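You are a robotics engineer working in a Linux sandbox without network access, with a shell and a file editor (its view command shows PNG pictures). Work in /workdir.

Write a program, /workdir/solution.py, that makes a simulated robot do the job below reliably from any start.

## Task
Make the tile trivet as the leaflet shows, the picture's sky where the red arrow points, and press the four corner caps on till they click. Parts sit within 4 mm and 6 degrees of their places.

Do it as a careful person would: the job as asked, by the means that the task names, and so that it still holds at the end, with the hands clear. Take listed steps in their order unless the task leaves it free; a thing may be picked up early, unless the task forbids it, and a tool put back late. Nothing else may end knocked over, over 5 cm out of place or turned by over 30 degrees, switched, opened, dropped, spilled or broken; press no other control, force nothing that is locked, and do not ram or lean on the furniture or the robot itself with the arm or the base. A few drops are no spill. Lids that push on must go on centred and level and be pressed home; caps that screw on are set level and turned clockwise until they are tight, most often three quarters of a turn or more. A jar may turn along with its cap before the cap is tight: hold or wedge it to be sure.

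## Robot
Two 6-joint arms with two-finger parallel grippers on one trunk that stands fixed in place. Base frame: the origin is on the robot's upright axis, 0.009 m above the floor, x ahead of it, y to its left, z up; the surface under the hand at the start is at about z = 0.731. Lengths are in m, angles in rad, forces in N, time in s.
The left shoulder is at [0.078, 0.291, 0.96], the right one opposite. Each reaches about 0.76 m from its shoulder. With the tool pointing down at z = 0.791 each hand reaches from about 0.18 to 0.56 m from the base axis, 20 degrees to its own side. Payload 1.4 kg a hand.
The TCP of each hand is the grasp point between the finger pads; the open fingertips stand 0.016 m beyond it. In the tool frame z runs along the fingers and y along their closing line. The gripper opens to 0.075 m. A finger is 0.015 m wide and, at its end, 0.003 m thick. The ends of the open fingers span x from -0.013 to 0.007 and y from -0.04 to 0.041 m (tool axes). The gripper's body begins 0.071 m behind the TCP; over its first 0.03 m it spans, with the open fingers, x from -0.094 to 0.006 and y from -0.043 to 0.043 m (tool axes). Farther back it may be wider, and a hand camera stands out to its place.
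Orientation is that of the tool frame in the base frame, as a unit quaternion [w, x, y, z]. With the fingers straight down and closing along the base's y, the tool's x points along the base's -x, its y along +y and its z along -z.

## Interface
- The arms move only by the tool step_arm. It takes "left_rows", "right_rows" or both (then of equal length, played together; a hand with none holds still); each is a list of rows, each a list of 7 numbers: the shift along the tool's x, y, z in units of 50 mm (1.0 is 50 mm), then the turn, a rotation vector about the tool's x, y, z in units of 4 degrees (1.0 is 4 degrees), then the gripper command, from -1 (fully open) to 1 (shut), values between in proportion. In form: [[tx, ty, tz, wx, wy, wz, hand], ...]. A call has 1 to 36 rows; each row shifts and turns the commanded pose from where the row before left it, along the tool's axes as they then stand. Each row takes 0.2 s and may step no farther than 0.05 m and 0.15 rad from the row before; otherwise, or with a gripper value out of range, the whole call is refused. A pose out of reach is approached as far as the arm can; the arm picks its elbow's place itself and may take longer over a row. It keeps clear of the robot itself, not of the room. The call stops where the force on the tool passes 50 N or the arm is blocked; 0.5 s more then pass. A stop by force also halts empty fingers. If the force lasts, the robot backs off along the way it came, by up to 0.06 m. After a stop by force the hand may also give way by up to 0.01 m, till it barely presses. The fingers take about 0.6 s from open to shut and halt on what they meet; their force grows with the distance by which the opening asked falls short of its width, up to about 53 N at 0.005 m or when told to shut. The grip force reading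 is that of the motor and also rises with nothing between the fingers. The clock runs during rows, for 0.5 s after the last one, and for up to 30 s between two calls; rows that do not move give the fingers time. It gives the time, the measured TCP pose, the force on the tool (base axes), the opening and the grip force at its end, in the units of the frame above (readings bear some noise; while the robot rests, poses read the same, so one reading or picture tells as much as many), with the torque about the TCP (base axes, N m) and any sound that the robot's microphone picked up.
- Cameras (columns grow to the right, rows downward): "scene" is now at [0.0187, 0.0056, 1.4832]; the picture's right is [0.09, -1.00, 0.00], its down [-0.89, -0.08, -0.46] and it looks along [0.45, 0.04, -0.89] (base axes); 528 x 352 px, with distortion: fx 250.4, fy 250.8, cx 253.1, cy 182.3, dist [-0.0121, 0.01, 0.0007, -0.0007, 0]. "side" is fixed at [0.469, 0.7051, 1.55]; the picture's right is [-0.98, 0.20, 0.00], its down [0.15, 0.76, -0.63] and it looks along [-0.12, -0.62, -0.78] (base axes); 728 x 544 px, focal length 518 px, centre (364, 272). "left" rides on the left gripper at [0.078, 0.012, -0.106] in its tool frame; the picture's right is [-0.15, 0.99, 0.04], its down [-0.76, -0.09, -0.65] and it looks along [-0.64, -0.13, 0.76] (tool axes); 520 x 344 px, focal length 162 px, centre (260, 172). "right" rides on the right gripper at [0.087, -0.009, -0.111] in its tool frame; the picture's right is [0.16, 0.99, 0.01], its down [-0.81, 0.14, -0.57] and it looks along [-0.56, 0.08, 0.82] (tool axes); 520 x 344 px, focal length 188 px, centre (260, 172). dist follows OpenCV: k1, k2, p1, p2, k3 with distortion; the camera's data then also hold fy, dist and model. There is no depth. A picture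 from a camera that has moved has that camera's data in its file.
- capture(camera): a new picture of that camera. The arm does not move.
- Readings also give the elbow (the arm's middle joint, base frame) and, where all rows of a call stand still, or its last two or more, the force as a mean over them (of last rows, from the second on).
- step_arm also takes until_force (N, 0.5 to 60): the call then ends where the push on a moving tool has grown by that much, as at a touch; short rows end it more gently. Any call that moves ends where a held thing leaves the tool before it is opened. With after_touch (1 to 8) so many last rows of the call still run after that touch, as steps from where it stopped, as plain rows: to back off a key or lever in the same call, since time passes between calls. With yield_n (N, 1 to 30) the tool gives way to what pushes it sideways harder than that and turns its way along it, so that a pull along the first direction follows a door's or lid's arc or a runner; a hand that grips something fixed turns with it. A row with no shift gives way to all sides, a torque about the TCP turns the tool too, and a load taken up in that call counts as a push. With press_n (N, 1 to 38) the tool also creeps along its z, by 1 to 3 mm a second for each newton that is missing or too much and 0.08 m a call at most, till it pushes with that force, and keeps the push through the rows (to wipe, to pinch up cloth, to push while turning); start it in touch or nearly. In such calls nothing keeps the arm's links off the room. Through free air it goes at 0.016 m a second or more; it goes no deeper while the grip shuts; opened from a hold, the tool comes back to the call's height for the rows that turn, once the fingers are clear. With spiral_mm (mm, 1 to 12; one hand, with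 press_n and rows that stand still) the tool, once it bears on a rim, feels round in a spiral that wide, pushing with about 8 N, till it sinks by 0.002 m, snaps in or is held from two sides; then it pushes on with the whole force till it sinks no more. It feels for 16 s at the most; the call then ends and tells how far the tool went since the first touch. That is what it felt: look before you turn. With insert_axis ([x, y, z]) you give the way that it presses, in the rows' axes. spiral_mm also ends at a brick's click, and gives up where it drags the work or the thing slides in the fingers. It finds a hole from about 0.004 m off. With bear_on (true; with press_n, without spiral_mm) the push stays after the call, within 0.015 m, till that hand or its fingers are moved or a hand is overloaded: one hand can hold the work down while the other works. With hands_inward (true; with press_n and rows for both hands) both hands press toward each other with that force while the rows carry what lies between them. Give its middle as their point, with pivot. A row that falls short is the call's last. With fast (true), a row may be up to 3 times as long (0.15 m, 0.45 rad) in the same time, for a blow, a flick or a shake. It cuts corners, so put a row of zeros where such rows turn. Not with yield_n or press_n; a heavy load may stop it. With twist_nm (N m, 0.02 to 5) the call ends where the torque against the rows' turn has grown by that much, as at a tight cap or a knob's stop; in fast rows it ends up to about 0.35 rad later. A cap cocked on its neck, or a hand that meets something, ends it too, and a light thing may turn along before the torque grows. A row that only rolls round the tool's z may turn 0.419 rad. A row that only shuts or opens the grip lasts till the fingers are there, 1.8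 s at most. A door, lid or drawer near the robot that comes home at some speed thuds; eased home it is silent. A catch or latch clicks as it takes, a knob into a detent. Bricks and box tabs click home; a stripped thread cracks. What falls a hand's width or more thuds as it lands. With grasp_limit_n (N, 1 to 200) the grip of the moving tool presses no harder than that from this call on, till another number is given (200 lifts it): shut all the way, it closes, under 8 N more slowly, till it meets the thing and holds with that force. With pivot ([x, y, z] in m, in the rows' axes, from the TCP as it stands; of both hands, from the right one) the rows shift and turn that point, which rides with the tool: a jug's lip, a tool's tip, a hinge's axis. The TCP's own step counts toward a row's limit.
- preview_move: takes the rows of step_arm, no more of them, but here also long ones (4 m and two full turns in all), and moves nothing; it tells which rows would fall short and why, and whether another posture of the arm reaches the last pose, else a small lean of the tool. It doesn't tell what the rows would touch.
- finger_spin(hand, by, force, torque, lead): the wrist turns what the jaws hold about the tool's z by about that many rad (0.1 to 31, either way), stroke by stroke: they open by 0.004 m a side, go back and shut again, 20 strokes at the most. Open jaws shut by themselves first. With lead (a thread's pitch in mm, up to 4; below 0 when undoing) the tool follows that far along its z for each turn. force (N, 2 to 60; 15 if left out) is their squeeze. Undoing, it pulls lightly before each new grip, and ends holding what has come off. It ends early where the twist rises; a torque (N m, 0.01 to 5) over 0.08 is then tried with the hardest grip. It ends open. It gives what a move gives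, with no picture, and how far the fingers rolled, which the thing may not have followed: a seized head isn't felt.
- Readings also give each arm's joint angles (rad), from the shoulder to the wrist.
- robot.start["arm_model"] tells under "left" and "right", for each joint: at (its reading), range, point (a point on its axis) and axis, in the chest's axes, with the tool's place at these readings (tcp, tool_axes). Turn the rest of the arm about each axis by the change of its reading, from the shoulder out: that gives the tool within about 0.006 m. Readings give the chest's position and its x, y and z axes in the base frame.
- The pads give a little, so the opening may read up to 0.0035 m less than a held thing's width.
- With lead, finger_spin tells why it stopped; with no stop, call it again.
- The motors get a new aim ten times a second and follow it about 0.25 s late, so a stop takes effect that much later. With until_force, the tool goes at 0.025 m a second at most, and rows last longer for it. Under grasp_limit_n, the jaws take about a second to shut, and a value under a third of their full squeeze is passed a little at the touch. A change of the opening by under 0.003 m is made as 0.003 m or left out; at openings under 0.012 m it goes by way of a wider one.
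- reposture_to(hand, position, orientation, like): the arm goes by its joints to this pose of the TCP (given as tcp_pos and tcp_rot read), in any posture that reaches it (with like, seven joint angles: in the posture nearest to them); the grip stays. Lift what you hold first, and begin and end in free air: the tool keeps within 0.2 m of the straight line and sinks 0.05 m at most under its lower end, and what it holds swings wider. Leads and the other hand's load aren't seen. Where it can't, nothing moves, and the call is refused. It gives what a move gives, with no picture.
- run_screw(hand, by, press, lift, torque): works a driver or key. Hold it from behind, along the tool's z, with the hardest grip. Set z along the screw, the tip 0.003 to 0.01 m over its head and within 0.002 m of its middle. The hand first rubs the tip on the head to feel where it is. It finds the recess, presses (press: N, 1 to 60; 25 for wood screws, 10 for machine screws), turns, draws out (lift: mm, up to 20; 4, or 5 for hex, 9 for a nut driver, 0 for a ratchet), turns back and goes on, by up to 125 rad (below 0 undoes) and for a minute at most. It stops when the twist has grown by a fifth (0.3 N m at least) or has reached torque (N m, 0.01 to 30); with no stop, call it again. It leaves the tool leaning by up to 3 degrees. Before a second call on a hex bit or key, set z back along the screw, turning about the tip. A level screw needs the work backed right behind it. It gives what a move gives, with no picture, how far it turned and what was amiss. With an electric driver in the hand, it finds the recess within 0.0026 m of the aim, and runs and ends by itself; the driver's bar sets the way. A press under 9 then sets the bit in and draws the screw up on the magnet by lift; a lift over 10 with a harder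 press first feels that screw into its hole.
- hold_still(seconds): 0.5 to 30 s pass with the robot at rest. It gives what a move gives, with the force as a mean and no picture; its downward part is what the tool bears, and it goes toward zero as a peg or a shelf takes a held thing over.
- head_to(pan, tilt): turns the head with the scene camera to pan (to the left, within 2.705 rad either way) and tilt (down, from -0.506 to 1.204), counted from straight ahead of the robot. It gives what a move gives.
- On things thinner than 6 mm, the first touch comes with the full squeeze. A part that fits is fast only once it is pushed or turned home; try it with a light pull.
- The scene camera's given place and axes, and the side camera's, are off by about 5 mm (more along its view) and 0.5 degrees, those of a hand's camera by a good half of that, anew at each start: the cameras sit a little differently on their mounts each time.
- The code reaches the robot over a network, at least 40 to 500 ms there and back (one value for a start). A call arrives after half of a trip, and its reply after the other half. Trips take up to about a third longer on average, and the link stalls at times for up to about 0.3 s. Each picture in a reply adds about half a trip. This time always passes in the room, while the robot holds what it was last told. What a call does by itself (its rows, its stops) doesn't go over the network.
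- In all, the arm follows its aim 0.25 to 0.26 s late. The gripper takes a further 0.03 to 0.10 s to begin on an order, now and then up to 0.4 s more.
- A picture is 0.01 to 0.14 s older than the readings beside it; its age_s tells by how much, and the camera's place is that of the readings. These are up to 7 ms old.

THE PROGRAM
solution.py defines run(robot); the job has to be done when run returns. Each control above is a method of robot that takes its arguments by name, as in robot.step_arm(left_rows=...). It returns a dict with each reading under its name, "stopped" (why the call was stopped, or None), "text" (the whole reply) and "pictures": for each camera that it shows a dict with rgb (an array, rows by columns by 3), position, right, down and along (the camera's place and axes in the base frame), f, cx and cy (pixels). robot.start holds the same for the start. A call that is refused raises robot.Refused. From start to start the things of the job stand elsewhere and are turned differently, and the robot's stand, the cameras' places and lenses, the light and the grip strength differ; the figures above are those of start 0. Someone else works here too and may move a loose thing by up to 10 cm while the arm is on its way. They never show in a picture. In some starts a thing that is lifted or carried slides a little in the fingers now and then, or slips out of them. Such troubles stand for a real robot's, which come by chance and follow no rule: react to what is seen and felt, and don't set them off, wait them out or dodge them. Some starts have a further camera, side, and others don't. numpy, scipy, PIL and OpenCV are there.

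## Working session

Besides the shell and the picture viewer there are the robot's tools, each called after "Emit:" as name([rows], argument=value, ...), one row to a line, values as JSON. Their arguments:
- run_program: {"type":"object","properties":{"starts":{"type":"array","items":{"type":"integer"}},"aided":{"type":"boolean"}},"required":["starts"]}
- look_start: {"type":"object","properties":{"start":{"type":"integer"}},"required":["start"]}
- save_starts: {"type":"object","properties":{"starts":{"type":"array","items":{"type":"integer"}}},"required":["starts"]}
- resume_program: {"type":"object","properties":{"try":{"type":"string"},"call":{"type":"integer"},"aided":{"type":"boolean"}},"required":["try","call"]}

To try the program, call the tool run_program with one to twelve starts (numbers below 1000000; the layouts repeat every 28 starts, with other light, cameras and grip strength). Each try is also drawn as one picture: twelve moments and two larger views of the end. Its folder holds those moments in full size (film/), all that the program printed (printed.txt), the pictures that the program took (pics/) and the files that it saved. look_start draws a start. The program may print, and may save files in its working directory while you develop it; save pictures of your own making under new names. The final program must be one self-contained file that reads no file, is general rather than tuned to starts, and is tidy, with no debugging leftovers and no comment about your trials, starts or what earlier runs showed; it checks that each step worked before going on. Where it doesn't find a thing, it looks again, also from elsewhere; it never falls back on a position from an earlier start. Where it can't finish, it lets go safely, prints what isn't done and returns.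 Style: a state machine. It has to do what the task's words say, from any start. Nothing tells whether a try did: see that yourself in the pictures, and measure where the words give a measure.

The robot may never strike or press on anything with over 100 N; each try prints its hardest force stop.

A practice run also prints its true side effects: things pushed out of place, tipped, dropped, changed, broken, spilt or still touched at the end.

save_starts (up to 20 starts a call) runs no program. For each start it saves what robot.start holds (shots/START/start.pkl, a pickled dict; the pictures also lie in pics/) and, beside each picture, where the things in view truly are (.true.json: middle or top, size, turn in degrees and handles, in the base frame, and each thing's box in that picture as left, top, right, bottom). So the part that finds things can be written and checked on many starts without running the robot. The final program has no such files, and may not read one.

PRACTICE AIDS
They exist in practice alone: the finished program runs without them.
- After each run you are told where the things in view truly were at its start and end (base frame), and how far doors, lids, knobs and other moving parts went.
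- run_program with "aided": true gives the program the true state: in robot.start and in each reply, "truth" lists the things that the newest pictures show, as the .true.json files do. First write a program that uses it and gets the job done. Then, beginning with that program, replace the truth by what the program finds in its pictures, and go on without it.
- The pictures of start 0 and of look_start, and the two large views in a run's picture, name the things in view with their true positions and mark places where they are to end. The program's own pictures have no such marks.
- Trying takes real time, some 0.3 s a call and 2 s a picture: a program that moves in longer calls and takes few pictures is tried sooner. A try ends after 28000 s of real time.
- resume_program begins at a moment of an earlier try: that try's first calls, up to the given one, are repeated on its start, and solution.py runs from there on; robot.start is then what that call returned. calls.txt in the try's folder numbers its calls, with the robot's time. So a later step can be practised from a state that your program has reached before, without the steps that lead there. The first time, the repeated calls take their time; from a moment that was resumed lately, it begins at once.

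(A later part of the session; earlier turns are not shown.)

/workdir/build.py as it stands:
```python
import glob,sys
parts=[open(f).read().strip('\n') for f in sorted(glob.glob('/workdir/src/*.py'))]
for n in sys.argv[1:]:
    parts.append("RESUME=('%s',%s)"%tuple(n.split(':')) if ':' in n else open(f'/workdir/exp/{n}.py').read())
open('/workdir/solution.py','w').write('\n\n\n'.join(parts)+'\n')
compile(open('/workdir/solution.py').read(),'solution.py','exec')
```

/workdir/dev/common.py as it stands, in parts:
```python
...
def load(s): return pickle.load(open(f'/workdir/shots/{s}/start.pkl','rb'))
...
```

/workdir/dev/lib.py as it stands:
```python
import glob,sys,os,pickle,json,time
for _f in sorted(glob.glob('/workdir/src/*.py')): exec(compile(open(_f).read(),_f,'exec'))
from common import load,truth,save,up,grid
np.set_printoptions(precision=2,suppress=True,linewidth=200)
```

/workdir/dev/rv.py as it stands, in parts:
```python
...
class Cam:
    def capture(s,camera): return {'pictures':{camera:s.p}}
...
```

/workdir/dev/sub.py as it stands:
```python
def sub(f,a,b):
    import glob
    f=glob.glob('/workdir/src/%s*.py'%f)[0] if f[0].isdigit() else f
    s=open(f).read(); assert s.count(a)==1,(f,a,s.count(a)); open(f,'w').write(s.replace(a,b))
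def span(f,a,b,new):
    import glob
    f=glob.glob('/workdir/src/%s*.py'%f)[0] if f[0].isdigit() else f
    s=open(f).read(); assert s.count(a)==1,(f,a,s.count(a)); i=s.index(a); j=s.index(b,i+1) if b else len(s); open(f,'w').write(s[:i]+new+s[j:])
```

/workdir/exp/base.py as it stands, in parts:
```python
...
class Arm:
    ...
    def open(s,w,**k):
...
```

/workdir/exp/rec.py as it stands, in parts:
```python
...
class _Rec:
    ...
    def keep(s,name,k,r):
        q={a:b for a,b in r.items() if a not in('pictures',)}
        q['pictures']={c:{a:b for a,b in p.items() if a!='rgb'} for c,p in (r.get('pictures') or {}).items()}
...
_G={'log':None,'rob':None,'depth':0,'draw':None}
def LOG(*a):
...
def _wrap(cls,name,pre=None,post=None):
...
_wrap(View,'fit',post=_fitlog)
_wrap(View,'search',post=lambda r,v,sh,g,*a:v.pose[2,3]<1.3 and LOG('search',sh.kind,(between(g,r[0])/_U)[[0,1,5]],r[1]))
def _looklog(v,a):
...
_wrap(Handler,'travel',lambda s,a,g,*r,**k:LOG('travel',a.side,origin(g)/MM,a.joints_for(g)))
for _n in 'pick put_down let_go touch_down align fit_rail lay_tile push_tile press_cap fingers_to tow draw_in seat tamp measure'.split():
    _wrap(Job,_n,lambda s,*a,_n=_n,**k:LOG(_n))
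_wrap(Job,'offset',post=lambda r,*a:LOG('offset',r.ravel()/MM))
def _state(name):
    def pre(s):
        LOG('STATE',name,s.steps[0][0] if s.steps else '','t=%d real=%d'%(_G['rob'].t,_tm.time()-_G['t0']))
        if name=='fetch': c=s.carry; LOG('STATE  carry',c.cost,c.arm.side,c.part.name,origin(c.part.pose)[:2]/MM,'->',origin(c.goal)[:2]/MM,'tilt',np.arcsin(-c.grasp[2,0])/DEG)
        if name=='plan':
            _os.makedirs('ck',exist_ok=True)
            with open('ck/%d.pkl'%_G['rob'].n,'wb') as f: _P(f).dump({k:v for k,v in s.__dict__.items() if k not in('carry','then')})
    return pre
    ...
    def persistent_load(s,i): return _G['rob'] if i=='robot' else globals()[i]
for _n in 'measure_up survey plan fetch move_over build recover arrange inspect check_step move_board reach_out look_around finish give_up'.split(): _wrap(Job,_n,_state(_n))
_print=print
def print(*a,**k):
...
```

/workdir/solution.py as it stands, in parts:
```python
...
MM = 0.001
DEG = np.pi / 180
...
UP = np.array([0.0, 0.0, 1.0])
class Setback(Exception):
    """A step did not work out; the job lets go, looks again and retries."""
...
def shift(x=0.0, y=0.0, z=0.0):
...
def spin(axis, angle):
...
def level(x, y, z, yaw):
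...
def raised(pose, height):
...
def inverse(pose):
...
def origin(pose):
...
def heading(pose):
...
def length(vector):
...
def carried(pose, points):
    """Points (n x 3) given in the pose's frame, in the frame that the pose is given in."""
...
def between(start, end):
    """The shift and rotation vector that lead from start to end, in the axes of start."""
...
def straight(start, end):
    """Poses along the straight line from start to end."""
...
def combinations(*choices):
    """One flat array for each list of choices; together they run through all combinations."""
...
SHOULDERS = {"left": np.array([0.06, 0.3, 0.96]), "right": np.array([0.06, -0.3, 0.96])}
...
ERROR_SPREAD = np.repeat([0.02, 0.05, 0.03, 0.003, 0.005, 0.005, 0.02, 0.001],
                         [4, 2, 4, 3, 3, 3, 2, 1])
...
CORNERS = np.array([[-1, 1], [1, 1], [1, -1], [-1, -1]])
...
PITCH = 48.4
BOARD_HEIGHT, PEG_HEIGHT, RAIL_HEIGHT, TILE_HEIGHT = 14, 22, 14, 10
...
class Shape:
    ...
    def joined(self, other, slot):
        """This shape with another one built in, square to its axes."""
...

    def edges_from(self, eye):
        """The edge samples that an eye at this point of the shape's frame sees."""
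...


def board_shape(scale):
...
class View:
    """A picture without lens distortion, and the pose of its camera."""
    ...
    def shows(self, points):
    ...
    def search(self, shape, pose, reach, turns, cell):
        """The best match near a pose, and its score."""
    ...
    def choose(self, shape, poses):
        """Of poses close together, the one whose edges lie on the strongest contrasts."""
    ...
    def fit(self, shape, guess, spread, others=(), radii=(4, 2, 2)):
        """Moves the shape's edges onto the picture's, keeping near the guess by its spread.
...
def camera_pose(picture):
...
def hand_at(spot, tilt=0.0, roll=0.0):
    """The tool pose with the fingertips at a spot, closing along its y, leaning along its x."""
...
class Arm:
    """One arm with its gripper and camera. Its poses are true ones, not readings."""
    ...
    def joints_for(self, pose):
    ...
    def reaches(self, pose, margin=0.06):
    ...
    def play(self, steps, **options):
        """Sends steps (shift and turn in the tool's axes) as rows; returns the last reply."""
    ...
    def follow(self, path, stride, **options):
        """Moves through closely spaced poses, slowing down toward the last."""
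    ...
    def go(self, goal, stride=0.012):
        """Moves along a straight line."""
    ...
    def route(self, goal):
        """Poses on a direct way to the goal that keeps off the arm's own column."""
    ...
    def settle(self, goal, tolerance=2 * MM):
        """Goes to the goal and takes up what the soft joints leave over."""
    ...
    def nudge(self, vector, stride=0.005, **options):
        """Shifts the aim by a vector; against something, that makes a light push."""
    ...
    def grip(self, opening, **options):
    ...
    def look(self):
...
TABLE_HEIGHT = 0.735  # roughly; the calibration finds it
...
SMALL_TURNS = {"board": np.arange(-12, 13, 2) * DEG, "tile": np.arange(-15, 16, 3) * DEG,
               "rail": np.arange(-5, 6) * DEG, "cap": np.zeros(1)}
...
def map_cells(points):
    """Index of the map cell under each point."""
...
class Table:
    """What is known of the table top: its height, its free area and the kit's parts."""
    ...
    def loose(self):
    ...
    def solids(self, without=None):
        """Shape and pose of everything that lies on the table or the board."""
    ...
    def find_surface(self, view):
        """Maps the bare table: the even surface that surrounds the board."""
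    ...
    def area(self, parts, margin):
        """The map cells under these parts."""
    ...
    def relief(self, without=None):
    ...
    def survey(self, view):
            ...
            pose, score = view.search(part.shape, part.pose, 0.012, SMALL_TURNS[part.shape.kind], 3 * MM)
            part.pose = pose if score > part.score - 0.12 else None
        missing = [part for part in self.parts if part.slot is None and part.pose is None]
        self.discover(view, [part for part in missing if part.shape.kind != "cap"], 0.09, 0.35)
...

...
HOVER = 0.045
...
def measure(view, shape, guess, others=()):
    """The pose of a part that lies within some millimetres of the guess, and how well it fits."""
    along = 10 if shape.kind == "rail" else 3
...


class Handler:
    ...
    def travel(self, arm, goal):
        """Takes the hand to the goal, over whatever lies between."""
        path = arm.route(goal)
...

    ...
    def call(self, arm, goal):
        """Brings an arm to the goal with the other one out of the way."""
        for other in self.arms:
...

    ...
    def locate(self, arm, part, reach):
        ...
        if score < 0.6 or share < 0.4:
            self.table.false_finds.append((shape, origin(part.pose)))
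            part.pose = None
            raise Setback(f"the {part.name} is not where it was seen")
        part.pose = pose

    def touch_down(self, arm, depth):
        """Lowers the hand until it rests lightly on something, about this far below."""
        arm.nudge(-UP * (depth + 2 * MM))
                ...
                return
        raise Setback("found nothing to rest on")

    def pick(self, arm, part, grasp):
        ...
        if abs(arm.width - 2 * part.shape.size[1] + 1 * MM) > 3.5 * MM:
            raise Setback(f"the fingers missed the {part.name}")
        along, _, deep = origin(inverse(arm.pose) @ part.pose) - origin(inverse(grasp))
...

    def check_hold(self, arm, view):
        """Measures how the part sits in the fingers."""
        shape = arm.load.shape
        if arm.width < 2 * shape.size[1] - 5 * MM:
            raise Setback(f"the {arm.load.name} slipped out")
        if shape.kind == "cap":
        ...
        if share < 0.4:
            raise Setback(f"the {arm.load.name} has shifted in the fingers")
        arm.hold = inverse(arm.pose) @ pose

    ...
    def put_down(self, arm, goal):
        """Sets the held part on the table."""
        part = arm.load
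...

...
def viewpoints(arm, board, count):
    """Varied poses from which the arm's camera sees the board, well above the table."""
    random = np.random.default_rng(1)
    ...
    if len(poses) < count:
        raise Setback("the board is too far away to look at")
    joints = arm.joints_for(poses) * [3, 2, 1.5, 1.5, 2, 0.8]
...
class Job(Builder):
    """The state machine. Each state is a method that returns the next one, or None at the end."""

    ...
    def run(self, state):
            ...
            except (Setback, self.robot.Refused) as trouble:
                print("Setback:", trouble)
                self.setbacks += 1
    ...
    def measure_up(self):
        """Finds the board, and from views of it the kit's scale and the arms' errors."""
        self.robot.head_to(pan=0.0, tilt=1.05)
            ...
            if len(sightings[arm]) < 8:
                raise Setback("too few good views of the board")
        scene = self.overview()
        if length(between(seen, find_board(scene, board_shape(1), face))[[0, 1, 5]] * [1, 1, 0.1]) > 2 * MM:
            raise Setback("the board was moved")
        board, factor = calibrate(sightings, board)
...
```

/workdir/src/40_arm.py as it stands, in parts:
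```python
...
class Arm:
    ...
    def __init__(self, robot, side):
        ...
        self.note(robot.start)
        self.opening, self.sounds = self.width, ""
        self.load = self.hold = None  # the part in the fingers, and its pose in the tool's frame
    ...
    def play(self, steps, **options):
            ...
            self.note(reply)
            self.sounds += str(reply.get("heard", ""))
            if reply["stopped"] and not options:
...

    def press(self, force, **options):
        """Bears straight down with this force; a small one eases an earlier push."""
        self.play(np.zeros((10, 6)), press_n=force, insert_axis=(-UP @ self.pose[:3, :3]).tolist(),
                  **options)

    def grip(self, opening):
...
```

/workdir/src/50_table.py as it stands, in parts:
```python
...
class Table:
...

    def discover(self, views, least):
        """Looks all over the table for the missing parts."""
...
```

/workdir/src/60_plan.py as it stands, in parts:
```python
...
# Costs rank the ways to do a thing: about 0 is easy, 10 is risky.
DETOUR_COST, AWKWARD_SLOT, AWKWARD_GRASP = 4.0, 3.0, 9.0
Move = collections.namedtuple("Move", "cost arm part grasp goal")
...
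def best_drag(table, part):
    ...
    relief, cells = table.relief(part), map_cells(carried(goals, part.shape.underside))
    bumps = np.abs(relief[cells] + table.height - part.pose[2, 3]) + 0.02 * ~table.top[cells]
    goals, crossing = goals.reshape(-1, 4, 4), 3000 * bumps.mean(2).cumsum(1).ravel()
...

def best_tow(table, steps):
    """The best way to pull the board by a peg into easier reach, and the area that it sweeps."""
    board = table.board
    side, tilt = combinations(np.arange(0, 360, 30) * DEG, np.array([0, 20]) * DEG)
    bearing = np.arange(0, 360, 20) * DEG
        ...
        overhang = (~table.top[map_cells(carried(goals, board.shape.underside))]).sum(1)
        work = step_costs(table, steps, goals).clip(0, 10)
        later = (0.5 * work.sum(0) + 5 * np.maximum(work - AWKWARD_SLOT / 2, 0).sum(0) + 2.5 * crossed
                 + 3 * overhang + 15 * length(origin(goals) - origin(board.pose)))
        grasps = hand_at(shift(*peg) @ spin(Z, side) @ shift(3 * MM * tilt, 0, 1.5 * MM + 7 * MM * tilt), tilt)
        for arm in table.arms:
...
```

View /workdir/v/a.png

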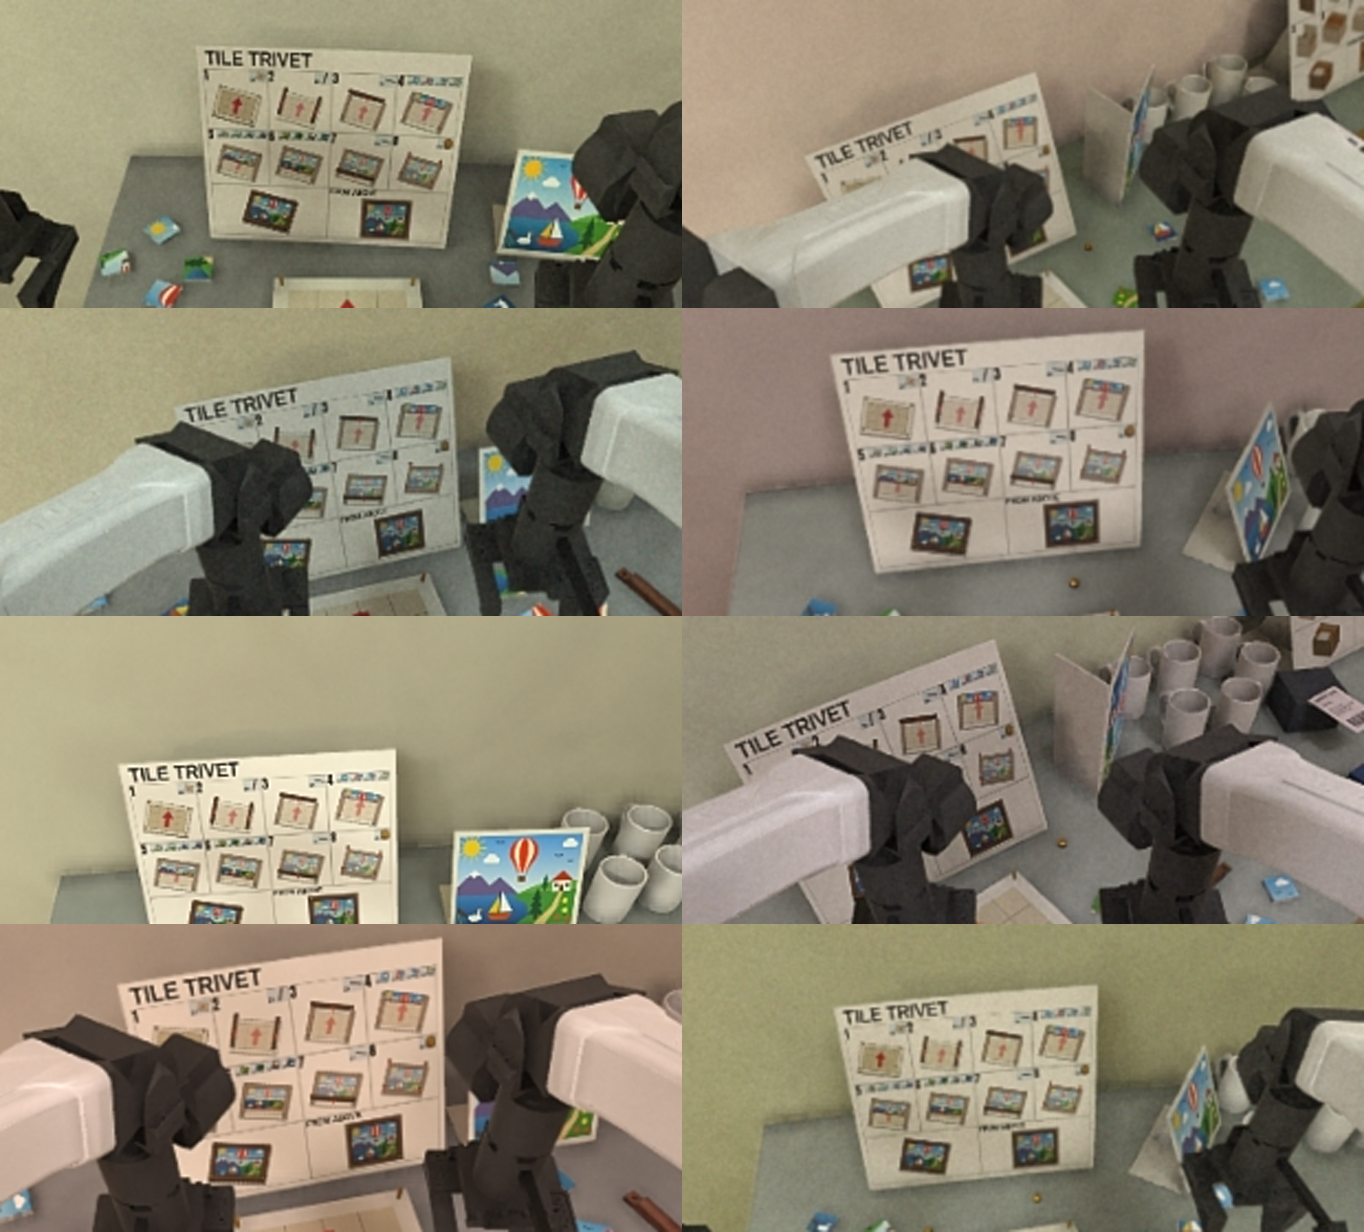

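```bash
cd /workdir && cat > src/70_skills.py <<'E'
# ---------------------------------------------------------------- handling

HEAD_TILT = 1.05
# How far a pose may lie from its guess (x, y, z, roll, pitch, yaw).
ON_TABLE = np.array([5 * MM, 5 * MM, 1 * MM, 0.2 * DEG, 0.2 * DEG, 4 * DEG])
IN_HAND = np.array([3 * MM, 1 * MM, 0.7 * MM, 0.2 * DEG, 1 * DEG, 0.5 * DEG])
OUTLINE_ONLY = np.array([1, 1, 0.06, 0.5, 0.1, 0.02])  # a cap's outline tells little but x and y


def measure(view, shape, guess, others=()):
    """The pose of a part that lies within some millimetres of the guess, and how well it fits."""
    along = 10 if shape.kind == "rail" else 3
    x, y, turn = combinations(np.arange(-along, along + 1) * MM, np.arange(-3, 4) * MM,
                              np.arange(-2, 3) * MM / max(shape.size[0], 0.04))
    spread = ON_TABLE * (OUTLINE_ONLY if shape.kind == "cap" else 1)
    return view.fit(shape, view.choose(shape, guess @ level(x, y, 0, turn)), spread, others, (2, 1.5))


class Handler:
    """Moves the arms over the table, and handles the loose parts."""

    def __init__(self, robot):
        self.robot = robot
        self.arms = [Arm(robot, side) for side in SHOULDERS]
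        self.arm = self.arms[0]  # the one at work
        self.table = None
        self.pan, self.scene_error = None, shift()

    def travel(self, arm, goal):
        """Takes the hand to the goal, over whatever lies between."""
        path = arm.route(goal)
        if self.table:
            points = hand_points(max(arm.width, arm.opening))
            if arm.load:
                points = np.r_[points, carried(arm.hold, arm.load.shape.underside)]
            points = carried(path, points)
            ground = self.table.relief(arm.load)[map_cells(points)] + self.table.height
            lift = (ground + 0.01 - points[..., 2]).max(1).clip(0, 0.12)
            path = raised(path, ndimage.uniform_filter1d(ndimage.maximum_filter1d(lift, 25), 13))
        arm.follow(np.r_[straight(arm.pose, path[0]), path, straight(path[-1], goal)], 0.04)
        arm.settle(goal, 6 * MM, most_strain=0.05)

    def park(self, arm):
        outward = np.sign(SHOULDERS[arm.side][1])
        aside = hand_at(level(0.2, 0.56 * outward, 0.96, 1.1 * outward))
        if length(origin(aside) - origin(arm.pose)) > 0.03:
            self.travel(arm, aside)

    def call(self, arm, goal):
        """Brings an arm to the goal with the other one out of the way."""
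        self.park(next(other for other in self.arms if other is not arm))
        self.arm = arm
        self.travel(arm, goal)

    def overview(self, pan=0.0):
        """The scene camera's picture with both arms out of the way."""
        for arm in sorted(self.arms, key=lambda arm: -abs(arm.pose[1, 3])):
            self.park(arm)
        if pan != self.pan:
            self.robot.head_to(pan=pan, tilt=HEAD_TILT)
            self.pan = pan
        picture = self.robot.capture(camera="scene")["pictures"]["scene"]
        return View(picture, camera_pose(picture) @ self.scene_error)

    def locate(self, view, part, reach):
        """Measures a loose part in a hand camera's picture."""
        shape = part.shape
        guess, score = view.search(shape, part.pose, reach, SMALL_TURNS[shape.kind], 1.5 * MM)
        pose, share = measure(view, shape, guess, self.table.solids(part))
        if min(score, share) < 0.3 or score + share < 1.1:
            self.table.false_finds.append((shape, origin(part.pose)))
            part.pose = None
            raise Setback(f"the {part.name} is not where it was seen")
        part.pose = pose

    def approach(self, move, opening):
        """Brings the hand just above its grasp on a loose part, steering by eye."""
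        _, arm, part, grasp, _ = move
        arm.opening = opening
        self.call(arm, raised(part.pose @ grasp, HOVER))
        view = arm.look()
        if part.shape.kind == "tile":
            self.table.identify(view, part)
        self.locate(view, part, 0.025)
        for attempt in range(5):
            if not arm.reaches(part.pose @ grasp, 0.01):
                break
            arm.go(raised(part.pose @ grasp, part.shape.size[2] + 5 * MM))
            self.locate(arm.look(), part, 0.008)
            if length((origin(part.pose @ grasp) - origin(arm.pose))[:2]) < (2 + 0.4 * attempt) * MM:
                return
        raise Setback(f"the hand does not get over the {part.name}")

    def touch_down(self, depth):
        """Lowers the hand until it rests lightly on something, about this far below."""
        arm = self.arm
        arm.nudge(-UP * (depth + 2 * MM))
        for _ in range(8):
            before = arm.pose[2, 3]
            arm.nudge(-UP * 2 * MM)
            if before - arm.pose[2, 3] < 0.5 * MM:
                return
        raise Setback("found nothing to rest on")

    def rise(self, height):
        self.arm.settle(raised(self.arm.pose, height), 5 * MM, most_strain=0.15)

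    def let_go(self, room=6 * MM):
        arm = self.arm
        arm.grip(arm.width + room)
        arm.load = arm.hold = None
        self.rise(0.025)

    def pick(self, move):
        _, arm, part, grasp, _ = move
        self.approach(move, opening_for(part.shape))
        arm.settle(part.pose @ grasp, 1.2 * MM)
        arm.grip(0)
        if abs(arm.width - 2 * part.shape.size[1] + 1 * MM) > 3 * MM:
            raise Setback(f"the fingers missed the {part.name}")
        along, _, deep = origin(inverse(arm.pose) @ part.pose) - origin(inverse(grasp))
        arm.load, arm.hold = part, shift(along, 0, deep) @ inverse(grasp)
        part.score = FAIR_LIKENESS
        arm.go(raised(arm.pose, 0.02))
        self.check_hold(arm.look())

    def check_hold(self, view):
        """Measures how the part sits in the fingers."""
        arm, shape = self.arm, self.arm.load.shape
        if not arm.holds():
            raise Setback(f"the {arm.load.name} slipped out")
        turn, spread = np.arctan2(-arm.hold[1, 0], arm.hold[1, 1]), IN_HAND * OUTLINE_ONLY
        if shape.kind != "cap":
            turn, spread = np.round(turn / (90 * DEG)) * 90 * DEG, IN_HAND
        slides = shift(*combinations(np.arange(-12, 13) * MM, [-MM, 0, MM]))
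        slides = slides[length(origin(slides)) < shape.size[0] / 3]
        pose, share = view.fit(shape, view.choose(shape, arm.pose @ slides @ arm.hold @ spin(Z, turn)),
                               spread, radii=(2, 1.5))
        if share < 0.4:
            raise Setback(f"the {arm.load.name} has shifted in the fingers")
        arm.hold = inverse(arm.pose) @ pose @ spin(Z, -turn)

    def put_down(self, goal):
        """Sets the held part on the table."""
        arm, part = self.arm, self.arm.load
        self.travel(arm, raised(goal @ inverse(arm.hold), HOVER))
        if not arm.holds():
            raise Setback(f"the {part.name} slipped out")
        arm.go(raised(goal @ inverse(arm.hold), 4 * MM))
        self.touch_down((arm.pose @ arm.hold)[2, 3] - self.table.height)
        pose = arm.pose @ arm.hold
        part.pose = level(pose[0, 3], pose[1, 3], self.table.height, heading(pose))
        self.let_go()

    def drag(self, move):
        """Slides a part along with the shut fingers bearing on its top."""
        _, arm, part, touch, goal = move
        way = origin(goal) - origin(part.pose)
        self.approach(move, 0)
        arm.settle(raised(part.pose @ touch, 4 * MM), 2 * MM)
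        self.touch_down(3 * MM)
        arm.nudge(-UP * 9 * MM)
        arm.nudge(way * (1 + 8 * MM / length(way)))
        part.pose, part.score = shift(*way) @ part.pose, GOOD_LIKENESS
        self.rise(0.03)
E
cat > src/75_build.py <<'E'
# ---------------------------------------------------------------- building

class Builder(Handler):
    """Fits the parts to the board."""

    def sight_board(self, view):
        """The board's pose as the working arm's camera sees it now."""
        arm, board = self.arm, self.table.board
        others = [(arm.load.shape, arm.pose @ arm.hold)] if arm.load else []
        pose, share = view.fit(board.shape, board.pose, ON_TABLE, others, radii=(5, 3, 2))
        if share < 0.75:
            guess, _ = view.search(board.shape, board.pose, 0.03, SMALL_TURNS["board"], 2 * MM)
            pose, share = max((pose, share), view.fit(board.shape, guess, ON_TABLE, others),
                              key=lambda found: found[1])
        if share < 0.5:
            raise Setback("the board is not where it was")
        board.pose = level(pose[0, 3], pose[1, 3], board.pose[2, 3], heading(pose))
        return pose

    def hand_to(self, arm, hand, opening):
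        """Lowers the empty hand to a pose on the board; returns that pose in the base frame."""
        arm.opening = opening
        self.call(arm, raised(self.table.board.pose @ hand, 0.022))
        hand = self.sight_board(arm.look()) @ hand
        arm.settle(raised(hand, 0.014), 2.5 * MM)
        arm.settle(hand, 1.4 * MM)
        return hand

    def fingers_to(self, spot, turns=(0, 180)):
        """Brings the handier arm's shut fingers to a spot on the board, a flat side toward its y."""
        turn, tilt, roll = combinations(np.array(turns) * DEG, BUILD_TILTS, np.array([-10, 0, 10]) * DEG)
        hands = hand_at(spot @ spin(Z, turn) @ shift(z=7 * MM * np.abs(np.sin(tilt))), tilt, roll)
        poses = self.table.board.pose @ hands
        costs = np.array([effort(self.table, self.table.fixtures, arm, poses, 0)
                          + 0.2 * length(arm.joints_for(poses) - arm.joints) + 2 * (arm is not self.arm)
                          + (tilt / 0.3) ** 2 + (roll / 0.12) ** 2 for arm in self.arms])
        if np.isinf(costs.min()):
            raise Setback("the board is out of reach")
        which, best = np.unravel_index(costs.argmin(), costs.shape)
        return self.hand_to(self.arms[which], hands[best], 0)

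    def tow(self, move):
        """Pulls the board along the table by one of its pegs."""
        arm = move.arm
        self.hand_to(arm, move.grasp, 0.02)
        arm.grip(0)
        if not 2 * MM < arm.width < 0.01:
            raise Setback("the fingers missed the peg")
        goal = move.goal @ move.grasp
        strain = arm.settle(raised(goal, arm.pose[2, 3] - goal[2, 3]), 5 * MM, most_strain=0.1)
        arm.nudge(-0.8 * strain, 0.01)
        self.let_go(0.025)

    def align(self, goal, tolerance):
        """Steers the held part to a pose over the board by eye; returns the board's pose."""
        arm = self.arm
        for attempt in range(14):
            view = arm.look()
            self.check_hold(view)
            board = self.sight_board(view)
            if length(self.offset(board @ goal) * [1, 1, 0.5]).max() < tolerance * (1 + 0.08 * attempt):
                return board
            arm.go(board @ goal @ inverse(arm.hold))
        raise Setback(f"the {arm.load.name} does not come to rest over its place")

    def offset(self, place):
        """How far the two ends of the held part are from a place, in its axes."""
        ends = np.outer([-1, 1], [self.arm.load.shape.size[0], 0, 0])
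        return carried(inverse(place) @ self.arm.pose @ self.arm.hold, ends) - ends

    def release(self, slot):
        """Lets go of the held part on the board."""
        pose = self.arm.pose @ self.arm.hold
        self.arm.load.pose = level(pose[0, 3], pose[1, 3], (self.table.board.pose @ slot)[2, 3], heading(pose))
        self.let_go()

    def thread(self, slot):
        """Lowers the held part onto its pegs; returns its slot's pose in the base frame."""
        arm = self.arm
        peg_top = PEG_HEIGHT * self.table.unit - slot[2, 3] - arm.load.shape.boxes[-1, 0, 2]
        for _ in range(4):
            place = self.align(raised(slot, peg_top + 4 * MM), 0.9 * MM) @ slot
            arm.nudge(-UP * 0.015, 0.004)
            for sway in [*CORNERS, None]:
                if self.offset(place)[:, 2].max() < peg_top - 5 * MM:
                    return place
                if sway is not None:
                    arm.nudge(np.r_[sway, 0] * 2 * MM)
                    arm.nudge(np.r_[sway, 0] * -2 * MM)
            arm.nudge(UP * 0.014)
        raise Setback(f"the {arm.load.name} does not go onto its peg")

    def fit_rail(self, part, slot):
        """Threads a rail onto its two pegs, presses it down and feels that it is."""
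        place = self.thread(slot)
        tiled = any(other.shape.kind == "tile" for other in self.table.built())
        self.touch_down(max(self.offset(place)[:, 2].mean() - tiled * TILE_HEIGHT * self.table.unit, 0))
        self.release(slot)
        for along in 0, 0.7, -0.7, 0:
            above = self.fingers_to(raised(slot, 0.012) @ shift(*part.shape.size * [along, 0, 1]),
                                    range(0, 360, 30))
            self.arm.nudge(-UP * 0.024)
            gap = 0.012 - (above - self.arm.pose)[2, 3]
            self.rise(0.025)
            if along == 0 and -5 * MM < gap < 1.5 * MM:
                return
        raise Setback("the rail does not go all the way down")

    def push_tile(self, slot, turn, way):
        """Pushes a tile home along its y, turned by turn, from this far out."""
        spot = slot @ spin(Z, turn) @ shift(0, -PITCH / 2 * self.table.unit - way - 0.011, 3 * MM)
        self.fingers_to(spot)
        direction = (self.table.board.pose @ spot)[:3, 1]
        self.arm.nudge(direction * (way + 0.014))
        self.arm.nudge(-direction * 0.011)
        self.rise(0.025)

    def misplacement(self, view, board, part, slot):
        """How far a tile lies from its slot (x, y and turn), and how sure that is."""
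        whole, place = self.table.board.shape, board @ slot
        guess, score = view.search(whole.joined(part.shape, slot).excerpt(part.shape, slot), place,
                                   0.015, SMALL_TURNS["tile"], 1.5 * MM)
        pose, _ = measure(view, part.shape, guess)
        return between(place, pose)[[0, 1, 5]], score

    def true_up(self, part, slot):
        """Looks at a tile on the board and pushes it until it sits in its slot."""
        for attempt in range(4):
            view = self.arm.look()
            (x, y, turn), score = self.misplacement(view, self.sight_board(view), part, slot)
            tolerance = (2 + 0.3 * attempt) * MM
            if score < FAIR_LIKENESS:
                break
            if max(abs(x), abs(y), abs(turn) * 0.04) < tolerance:
                return
            if x > tolerance and slot[0, 3] < PITCH * self.table.unit:
                self.push_tile(slot @ shift(0, y), np.pi / 2, x)
            else:
                self.push_tile(slot, 0, max(-y, 0) + 2 * MM)
        raise Setback(f"the {part.name} is not in its place")

    def lay_tile(self, part, slot):
        """Sets a tile against its left neighbour, short of its place, and pushes it home.

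        The last one of a row is slid in along the right rail.
        """
        arm, pitch = self.arm, PITCH * self.table.unit
        column = round(slot[0, 3] / pitch + 1.5)
        short = 0.013
        side, back = (1, pitch + 5 * MM) if column == 3 else (-1, short)
        start = slot @ shift(-side * 4 * MM, -back)
        self.align(raised(start, 0.019), 2 * MM)
        board = self.align(raised(start, 2.5 * MM), 1.2 * MM)
        arm.nudge(board[:3, 0] * side * 9 * MM)
        if column == 3:
            arm.nudge(board[:3, 1] * 0.016)
            if self.offset(board @ start)[:, 1].mean() < 8 * MM:
                raise Setback("the row's last tile does not go in")
            arm.nudge(board[:3, 1] * (back - short - 0.016))
        self.touch_down(1 * MM)
        way = -self.offset(board @ slot)[:, 1].mean()
        self.release(slot)
        self.push_tile(slot, 0, way)
        if column == 2:
            self.push_tile(slot, np.pi / 2, 0)
        self.true_up(part, slot)

    def press_cap(self, part, slot):
        """Sets a cap on its peg and presses it, at last from on top, until it clicks."""
        self.arm.sounds = ""
        self.thread(slot)
        clicked = self.arm.press_home()
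        self.release(slot)
        for _ in range(2):
            if not clicked:
                self.fingers_to(raised(slot, part.shape.size[2] + 4 * MM), range(0, 360, 30))
                self.arm.sounds = ""
                clicked = self.arm.press_home()
                self.rise(0.025)
        if not clicked:
            raise Setback("the cap does not click")
E
cat > src/80_job.py <<'E'
# ---------------------------------------------------------------- the job

MOST_SETBACKS, MOST_MOVES = 12, 40  # for one step of the leaflet


def viewpoints(arm, board, count):
    """Varied poses from which the arm's camera sees the board, well above the table."""
    random = np.random.default_rng(1)
    x, y, z, turn, tilt, roll = random.uniform([-0.2, -0.2, 0.07, -2.6, -0.3, -0.45],
                                               [0.06, 0.2, 0.18, 2.6, 0.7, 0.45], (6000, 6)).T
    poses = hand_at(shift(*origin(board)) @ level(x, y, z, turn), tilt, roll)
    poses = poses[arm.reaches(poses, 0.1)]
    hand = carried(poses, hand_points(0))
    poses = poses[(hand[..., 0].min(1) > 0.22) & (hand[..., 0].max(1) < board[0, 3] + 0.12)
                  & (hand[..., 2].min(1) > board[2, 3] + 0.06)]
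    marks = carried(board, np.c_[tuple(combinations([-0.1, 0, 0.1], [-0.08, 0, 0.08], 0))])
    shown = arm.look().shows(carried(arm.pose @ inverse(poses), marks)).sum(1)
    sight = origin(poses @ arm.mount) - origin(board)
    poses = poses[(shown >= 7) & (length(sight) < 0.33) & (sight[:, 2] > 0.6 * length(sight))]
    if len(poses) < count:
        raise Setback("the board is too far away to look at")
    joints = arm.joints_for(poses) * [3, 2, 1.5, 1.5, 2, 0.8]
    chosen = [length(joints - joints.mean(0)).argmin()]
    while len(chosen) < count:
        chosen.append(length(joints[:, None] - joints[chosen]).min(1).argmax())
    return poses[sorted(chosen, key=lambda index: joints[index, 5])]


def best_view(table):
    """The arm and pose for a look at the whole board from right above it."""
    turn, tilt = combinations(np.arange(0, 360, 15) * DEG, np.array([0, 15, 30]) * DEG)
    hands = hand_at(table.board.pose @ level(0, 0, 0.07, turn) @ shift(-0.065), tilt)
    return cheapest(best_of(table.board, arm, (effort(table, table.fixtures, arm, hands, 0) + 4 * tilt
                                               + np.abs(np.cos(turn)))[:, None], hands, [shift()])
                    for arm in table.arms)


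class Job(Builder):
    """The state machine. Each state is a method that returns the next one, or None at the end."""

    def __init__(self, robot):
        super().__init__(robot)
        self.steps, self.done = leaflet(MM), []
        self.move = None
        self.setbacks = self.moves = self.unseen = 0
        self.inspected = True

    def run(self, state):
        while state:
            try:
                state = state()
            except (Setback, self.robot.Refused) as trouble:
                print("Setback:", trouble)
                self.setbacks += 1
                state = self.recover if self.setbacks < MOST_SETBACKS else self.give_up

    def measure_up(self):
        """Finds the board, and from views of it the kit's scale and the arms' errors."""
        scene = self.overview([0.0, 0.0, 0.4, -0.4][self.setbacks % 4])
        face = TABLE_HEIGHT + BOARD_HEIGHT * MM
        eye, seen = origin(scene.pose), find_board(scene, board_shape(1), face)
        scale = (eye[2] - face) / (eye[2] - seen[2, 3])
        board, shape = level(*eye + scale * (origin(seen) - eye), heading(seen)), board_shape(scale)
        sightings = {arm: [] for arm in self.arms}
        for arm in self.arms:
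            arm.grip(0.02)
            for pose in viewpoints(arm, board, 12 + self.setbacks):
                self.call(arm, pose)
                view = arm.look()
                guess, _ = view.search(shape, board, 0.06, SMALL_TURNS["board"], 3 * MM)
                found, share = view.fit(shape, guess, np.repeat([0.02, 0.1], 3), radii=(10, 6, 4, 2, 2))
                if share > 0.8:
                    sightings[arm].append((arm.joints, arm.mount, inverse(view.pose) @ found))
            if len(sightings[arm]) < 8:
                raise Setback("too few good views of the board")
        scene = self.overview(self.pan)
        if length(between(seen, find_board(scene, board_shape(1), face))[[0, 1, 5]] * [1, 1, 0.1]) > 3 * MM:
            raise Setback("the board was moved")
        board, factor = calibrate(sightings, board)
        table = Table(self.arms, scale * factor, board)
        self.scene_error = (inverse(scene.pose) @ board
                            @ inverse(find_board(scene, table.board.shape, face)) @ scene.pose)
        table.find_surface(self.overview())
        self.table, self.steps, self.setbacks = table, leaflet(table.unit), 0
        return self.survey

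    def survey(self):
        """Brings the knowledge of the table up to date."""
        table, view = self.table, self.overview()
        table.review(view, undisturbed=not self.setbacks)
        table.discover([view], GOOD_LIKENESS)
        self.unseen = min(self.unseen, len(table.missing()))
        return self.plan if self.wanted() and len(table.missing()) == self.unseen else self.look_around

    def look_around(self):
        """Searches for missing parts from elsewhere: with the head turned, then with the hands."""
        table = self.table
        views = [self.overview(pan) for pan in (0.55, -0.55, 0.0)][::-1]
        table.discover(views, GOOD_LIKENESS)
        if table.missing():
            for arm in self.arms:
                arm.opening, outward = 0, np.sign(SHOULDERS[arm.side][1])
                for y in 0.58, 0.36, 0.12:
                    self.call(arm, hand_at(level(0.32, y * outward, table.height + 0.13, 1.2 * outward)))
                    views.append(arm.look())
            table.discover(views + [self.view_board()], FAIR_LIKENESS)
        self.unseen = len(table.missing())
        return self.plan

    def plan(self):
        """Chooses the next move: first room and reach for the board, then the leaflet's step."""
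        table = self.table
        self.moves += 1
        if self.moves > MOST_MOVES:
            return self.give_up
        board, reserved = table.board.pose, False
        in_the_way = table.lying_in(table.area([table.board], -6 * MM))
        if not in_the_way and step_costs(table, self.steps, board[None]).max() > AWKWARD_SLOT:
            self.move, swept = best_tow(table, self.steps)
            if self.move.cost < 0:
                board, reserved, in_the_way = self.move.goal, swept, table.lying_in(swept)
                if not in_the_way:
                    return self.move_board
        parts = in_the_way or self.wanted()
        if not parts:
            raise Setback(f"no {self.steps[0][0]} in sight")
        if not in_the_way and not self.inspected:
            return self.inspect
        options, slots = [], dict(self.steps[::-1])
        for part in parts:
            if not in_the_way:
                options.append((best_build(table, part, slots[part.name]), self.build))
            if min((move.cost for move, _ in options), default=np.inf) > DETOUR_COST:
                options.append((best_detour(table, part, slots[part.name], board, reserved), self.move_over))
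        if all(easiest_grasp(table, part, part.pose[None])[0] > AWKWARD_GRASP for part in parts):
            options += [(best_drag(table, part), self.draw_in) for part in parts]
        self.move, state = min(options, key=lambda option: option[0].cost)
        if self.move.cost > HOPELESS:
            self.table.doubt(self.move.part)
            raise Setback(f"cannot get at the {self.move.part.name}")
        return state

    def move_board(self):
        self.tow(self.move)
        self.table.board.pose = self.move.goal
        return self.survey

    def draw_in(self):
        self.drag(self.move)
        return self.survey

    def move_over(self):
        self.pick(self.move)
        self.put_down(self.move.goal)
        return self.survey

    def build(self):
        """Does the leaflet's next step."""
        _, arm, part, _, goal = self.move
        board = self.table.board
        slot = inverse(board.pose) @ goal
        self.pick(self.move)
        self.travel(arm, raised(goal @ inverse(arm.hold), 0.036))
        self.inspected = not self.laid_tiles()
        {"rail": self.fit_rail, "tile": self.lay_tile, "cap": self.press_cap}[part.shape.kind](part, slot)
        self.done.append((self.steps.pop(0), part, board.shape))
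        part.slot, board.shape = slot, board.shape.joined(part.shape, slot)
        self.setbacks = self.moves = 0
        self.inspected = part.shape.kind != "tile" or len(self.laid_tiles()) % 4 > 0
        return self.survey if self.steps else self.finish

    def inspect(self):
        """Looks over the laid tiles; one that has shifted is pushed back, or laid anew."""
        self.inspected = True
        for part in self.misplaced():
            print("The", part.name, "has shifted.")
        return self.survey

    def recover(self):
        """Gets the working hand empty and clear of the work."""
        arm, table = self.arm, self.table
        if table is None:
            return self.measure_up
        if arm.holds():
            self.rise(0.03)
            places, cramped = resting_places(table, arm.load)
            cost = (effort(table, table.relief(arm.load), arm, places @ inverse(arm.hold), arm.width + JAW_ROOM)
                    + cramped + 5 * length(origin(places) - origin(arm.pose)))
            self.put_down(places[cost.argmin()])
        elif arm.pose[2, 3] < table.height + 0.12:
            self.let_go()
        arm.load = arm.hold = None
        return self.survey

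    def finish(self):
        for part in self.misplaced():
            print("Not done: the", part.name, "is out of place.")
        self.overview()

    def give_up(self):
        print("Not done:", ", ".join(name for name, _ in self.steps))
        for leave in self.recover, self.overview:
            try:
                leave()
            except (Setback, self.robot.Refused) as trouble:
                print("While clearing the hands:", trouble)

    def wanted(self):
        """The loose parts that would do for the next step."""
        return [part for part in self.table.loose() if part.name == self.steps[0][0]]

    def laid_tiles(self):
        return [part for part in self.table.built() if part.shape.kind == "tile"]

    def view_board(self):
        _, arm, _, _, pose = best_view(self.table)
        arm.opening = 0
        self.call(arm, pose)
        return arm.look()

    def misplaced(self):
        view = self.view_board()
        board = self.sight_board(view)
        found = {part: self.misplacement(view, board, part, part.slot) for part in self.laid_tiles()}
        return [part for part, ((x, y, turn), score) in found.items()
                if score < 0.3 or np.hypot(x, y) > 4 * MM or abs(turn) > 6 * DEG]
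E
cd dev && python - <<'E'
from sub import *
sub('40','''    def press(self, force, **options):
        """Bears straight down with this force; a small one eases an earlier push."""
        self.play(np.zeros((10, 6)), press_n=force, insert_axis=(-UP @ self.pose[:3, :3]).tolist(),
                  **options)
''','''    def press(self, force):
        """Bears straight down with this force; a small one eases an earlier push."""
        self.play(np.zeros((10, 6)), press_n=force, insert_axis=(-UP @ self.pose[:3, :3]).tolist())

    def press_home(self):
        """Bears down harder and harder until there is a click, and tells whether there was."""
        for force in 12, 22, 30, 38, 38:
            if not self.clicked:
                self.press(force)
        self.press(1)
        return self.clicked
''')
sub('40','self.opening, self.sounds = self.width, ""','self.opening, self.clicked = self.width, False')
sub('40','''self.sounds += str(reply.get("heard", ""))''','''self.clicked |= any(sound in str(reply.get("heard")) for sound in ("snap", "click"))''')
span('75','''        self.arm.sounds = ""
        self.thread(slot)''',None,'''        self.arm.clicked = False
        self.thread(slot)
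        clicked = self.arm.press_home()
        self.release(slot)
        for _ in range(2):
            if not clicked:
                self.fingers_to(raised(slot, part.shape.size[2] + 4 * MM), range(0, 360, 30))
                self.arm.clicked = False
                clicked = self.arm.press_home()
                self.rise(0.025)
        if not clicked:
            raise Setback("the cap does not click")
''')
sub('22','''    def edges_from(self, eye):''','''    def excerpt(self, other, slot):
        """The other shape as it looks in its slot in this one, with its surroundings."""
        piece = copy.copy(other)
        piece.look = cv2.getRectSubPix(self.look, other.look.shape[1::-1],
                                       self.middle + origin(slot)[:2] / self.unit)
        return piece

    def edges_from(self, eye):''')
sub('50','''                part.pose = pose if score > part.score - 0.12 else None
''','''                if score < part.score - 0.12:
                    part.pose, undisturbed = None, False
                elif length(origin(pose) - origin(part.pose)) > 0.01:
                    part.pose = pose
                part.score = max(part.score, score - 0.03)
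''')
sub('50','''    def discover(self, views, least):''','''    def doubt(self, part):
        """Forgets where a part lies, and is slower to find it there again."""
        self.false_finds.append((part.shape, origin(part.pose)))
        part.pose = None

    def identify(self, view, part):
        """Checks in a close picture which tile lies there, and which way up."""
        turns = np.add.outer(np.arange(0, 360, 90), [-8, 0, 8]).ravel() * DEG
        found = {tile: view.search(tile.shape, part.pose, 0.021, turns, 3 * MM) for tile in self.parts
                 if tile.shape.kind == "tile" and tile.slot is None}
        tile = max(found, key=lambda other: found[other][1] + 0.02 * (other is part))
        pose, score = found[tile]
        if score > GOOD_LIKENESS and (tile is not part or abs(between(part.pose, pose)[5]) > 45 * DEG):
            part.pose = None
            tile.pose, tile.score = pose, FAIR_LIKENESS
            raise Setback(f"the {part.name} looks different from close by")

    def discover(self, views, least):''')
sub('70','''            self.table.false_finds.append((shape, origin(part.pose)))
            part.pose = None
''','''            self.table.doubt(part)
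''')
sub('60','DETOUR_COST, AWKWARD_SLOT, AWKWARD_GRASP = 4.0, 3.0, 9.0','DETOUR_COST, AWKWARD_SLOT, AWKWARD_GRASP, HOPELESS = 4.0, 3.0, 9.0, 100.0')
sub('60','''bumps = np.abs(relief[cells] + table.height''','''bumps = np.abs((relief - table.fixtures)[cells] + table.height''')
sub('60','''def best_tow(table, steps):
    """The best way to pull the board by a peg into easier reach, and the area that it sweeps."""
    board = table.board
''','''def awkwardness(table, steps, boards):
    work = step_costs(table, steps, boards).clip(0, 10)
    return 0.5 * work.sum(0) + 5 * np.maximum(work - AWKWARD_SLOT / 2, 0).sum(0)


def best_tow(table, steps):
    """The best way to pull the board by a peg into easier reach, and the area that it sweeps.

    Its cost is negative if the tow is worth while.
    """
    board = table.board
    present = awkwardness(table, steps, board.pose[None])
''')
sub('60','''        work = step_costs(table, steps, goals).clip(0, 10)
        later = (0.5 * work.sum(0) + 5 * np.maximum(work - AWKWARD_SLOT / 2, 0).sum(0) + 2.5 * crossed
                 + 3 * overhang + 15 * length(origin(goals) - origin(board.pose)))
''','''        later = (awkwardness(table, steps, goals) - present + DETOUR_COST + 2.5 * crossed
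                 + 3 * overhang + 15 * length(origin(goals) - origin(board.pose)))
''')
f='/workdir/exp/rec.py'
sub(f,"'pick put_down let_go touch_down align fit_rail lay_tile push_tile press_cap fingers_to tow draw_in seat tamp measure'","'pick put_down let_go touch_down align fit_rail lay_tile push_tile press_cap fingers_to tow drag thread true_up view_board'")
span(f,"        if name=='fetch'","        if name=='plan'","""        if name in('build','move_over','draw_in','move_board'): c=s.move; LOG('STATE  move',c.cost,c.arm.side,c.part.name,origin(c.part.pose)[:2]/MM,round(heading(c.part.pose)/DEG),'->',origin(c.goal)[:2]/MM,round(heading(c.goal)/DEG),'tilt',np.arcsin(c.grasp[2,0])/DEG)
""")
sub(f,"('carry','then')","('move',)")
sub(f,"'measure_up survey plan fetch move_over build recover arrange inspect check_step move_board reach_out look_around finish give_up'","'measure_up survey plan move_over build recover inspect move_board draw_in look_around finish give_up'")
sub(f,"def _state(name):","""_wrap(Job,'misplacement',post=lambda r,s,v,b,p,sl:LOG('MISPL',p.name,r[0]/[MM,MM,DEG],r[1]))
_wrap(Arm,'press',_n0,lambda r,s,f:LOG('press',f,(origin(s.pose)-origin(s._p))/MM,between(s._p,s.pose)[3:]/DEG,np.array(_G['rob'].last[s.side+'_contact_force']),s.width/MM,s.clicked))
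def _d0(T,*a): T._m=T.missing()
def _d1(r,T,v,least):
    m=T._m; del T._m
    if m: LOG('FOUND',len(v),least,'; '.join(p.name.replace('tile ','t').replace(' of row ','r')+(' none' if p.pose is None else ' %d,%d,%d %d %.2f'%(*(origin(p.pose)-UP*T.height)/MM,heading(p.pose)/DEG,p.score)) for p in m))
_wrap(Table,'discover',_d0,_d1)
_cal=calibrate
def calibrate(si,b):
    r=_cal(si,b); LOG('CAL',origin(r[0])/MM,r[1],[len(v) for v in si.values()])
    for a in si: LOG('CAL',a.side,a.errors/ERROR_SPREAD)
    return r
def _state(name):""")
sub(f,"v.pose[2,3]<1.3 and LOG","v.pose[2,3]<1.3 and a[-1]!=3*MM and LOG")
E
cd /workdir && python -m pyflakes --version; python build.py && python -c "
import ast,sys
exec(open('solution.py').read())" && wc solution.py && cd dev && timeout 500 python t8.py
```

```text
 1721  9534 83264 solution.py
0 [0.42 0.1 ] -85 00000000000000000000 0s
1 [0.5  0.09] -78 01400240001000000X00 TOW -83 [-0.05  0.06] -5 00000000000000000000 clear 1 1s
2 [ 0.53 -0.01] -81 00X8XXX2350000003X00 TOW -319 [-0.08  0.01] -26 00101000000000001000 clear 2 1s
3 [0.52 0.06] -51 051113X0024001300X00 TOW -149 [-0.14  0.01] 5 00000000000000000000 clear 2 tile [ 0.74 -0.31]:inf drag 6 [-0.04 -0.07] tile [ 0.78 -0.2 ]:inf drag 8 [-0.08  0.06] 1s
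4 [ 0.47 -0.07] -92 00431000000000003000 TOW -38 [-0.03 -0.02] 15 00000000000000000000 clear 1 1s
5 [ 0.49 -0.06] 100 00000000000XX56X0023 TOW -202 [-0.08 -0.03] 25 00000000000000000000 clear 1 1s
6 [ 0.5  -0.02] -83 00X55XX1000000000300 TOW -187 [-0.07 -0.03] 26 00000000000000000000 clear 2 1s
7 [ 0.45 -0.04] -104 00011000000000002000 0s
8 [ 0.46 -0.08] -84 00000000000000001000 0s
9 [ 0.5  -0.08] -83 00X8X100000000003100 TOW -144 [-0.07 -0.05] -11 00000000000000000000 clear 2 1s
10 [ 0.45 -0.06] -82 00100000000000000000 0s
11 [ 0.49 -0.07] -105 1034200100000000X000 TOW -77 [-0.08  0.06] 15 00000000000000000000 clear 1 tile [0.75 0.22]:inf drag 6 [-0.04  0.  ] 1s
12 [ 0.51 -0.06] 166 X0010003100X3111100X TOW -160 [-0.09 -0.  ] 25 00000000000000000000 clear 2 1s
13 [ 0.52 -0.19] -103 10530000000000004000 TOW -44 [-0.06 -0.01] 20 00000000000000000000 clear 1 tile [0.76 0.05]:inf drag 10 [-0.06  0.05] tile [0.78 0.16]:inf drag 14 [-0.08  0.03] 1s
14 [ 0.54 -0.01] -77 01X7XXX235X000003X00 TOW -357 [-0.08  0.01] -29 00100000000000000000 clear 1 tile [0.76 0.35]:inf drag 6 [-0.08  0.  ] 1s
15 [ 0.41 -0.1 ] -104 00000000000000001000 tile [ 0.18 -0.28]:447 drag 2 [0.02 0.  ] 0s
16 [ 0.41 -0.2 ] -101 00000000000000000000 0s
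17 [0.49 0.06] -84 00401240000000000300 TOW -51 [-0.03  0.03] -17 00100000000000000000 clear 0 1s
18 [0.51 0.05] -86 00X00XX0010000001400 TOW -153 [-0.09  0.  ] -24 00100000000000000000 clear 3 1s
19 [ 0.48 -0.11] -81 00X00000000000003000 TOW -51 [-0.04 -0.  ] 10 00000000000000000000 clear 1 1s
20 [0.52 0.11] -91 01X005X0001000000X00 TOW -162 [-0.07  0.04] -28 00000000000000000000 clear 1 1s
21 [0.46 0.07] -91 00300030000000000200 TOW -25 [-0.02  0.  ] -7 00000000000000000000 clear 0 1s
22 [0.47 0.12] -83 00000010000000000300 TOW -6 [-0.02  0.03] -2 00000000000000000000 clear 1 short[0.62 0.23]:inf drag 4 [-0.03  0.05] 1s
23 [0.56 0.07] -91 03XXXXX01XX000304X00 TOW -401 [-0.08  0.12] -2 00100000000000000200 clear 3 1s
24 [0.48 0.03] -91 00X00350000000000100 TOW -77 [-0.04  0.03] 6 00000010000000000000 clear 0 1s
25 [0.43 0.04] 96 00000000000000000000 0s
26 [ 0.45 -0.07] -73 00400000000000000000 TOW -15 [-0.01 -0.01] -2 00000000000000000000 clear 1 1s
27 [ 0.53 -0.03] -79 00X8XXX3300000003400 TOW -262 [-0.1 -0. ] 22 00000000000000000100 clear 2 1s
python3.13: No module named pyflakes
```

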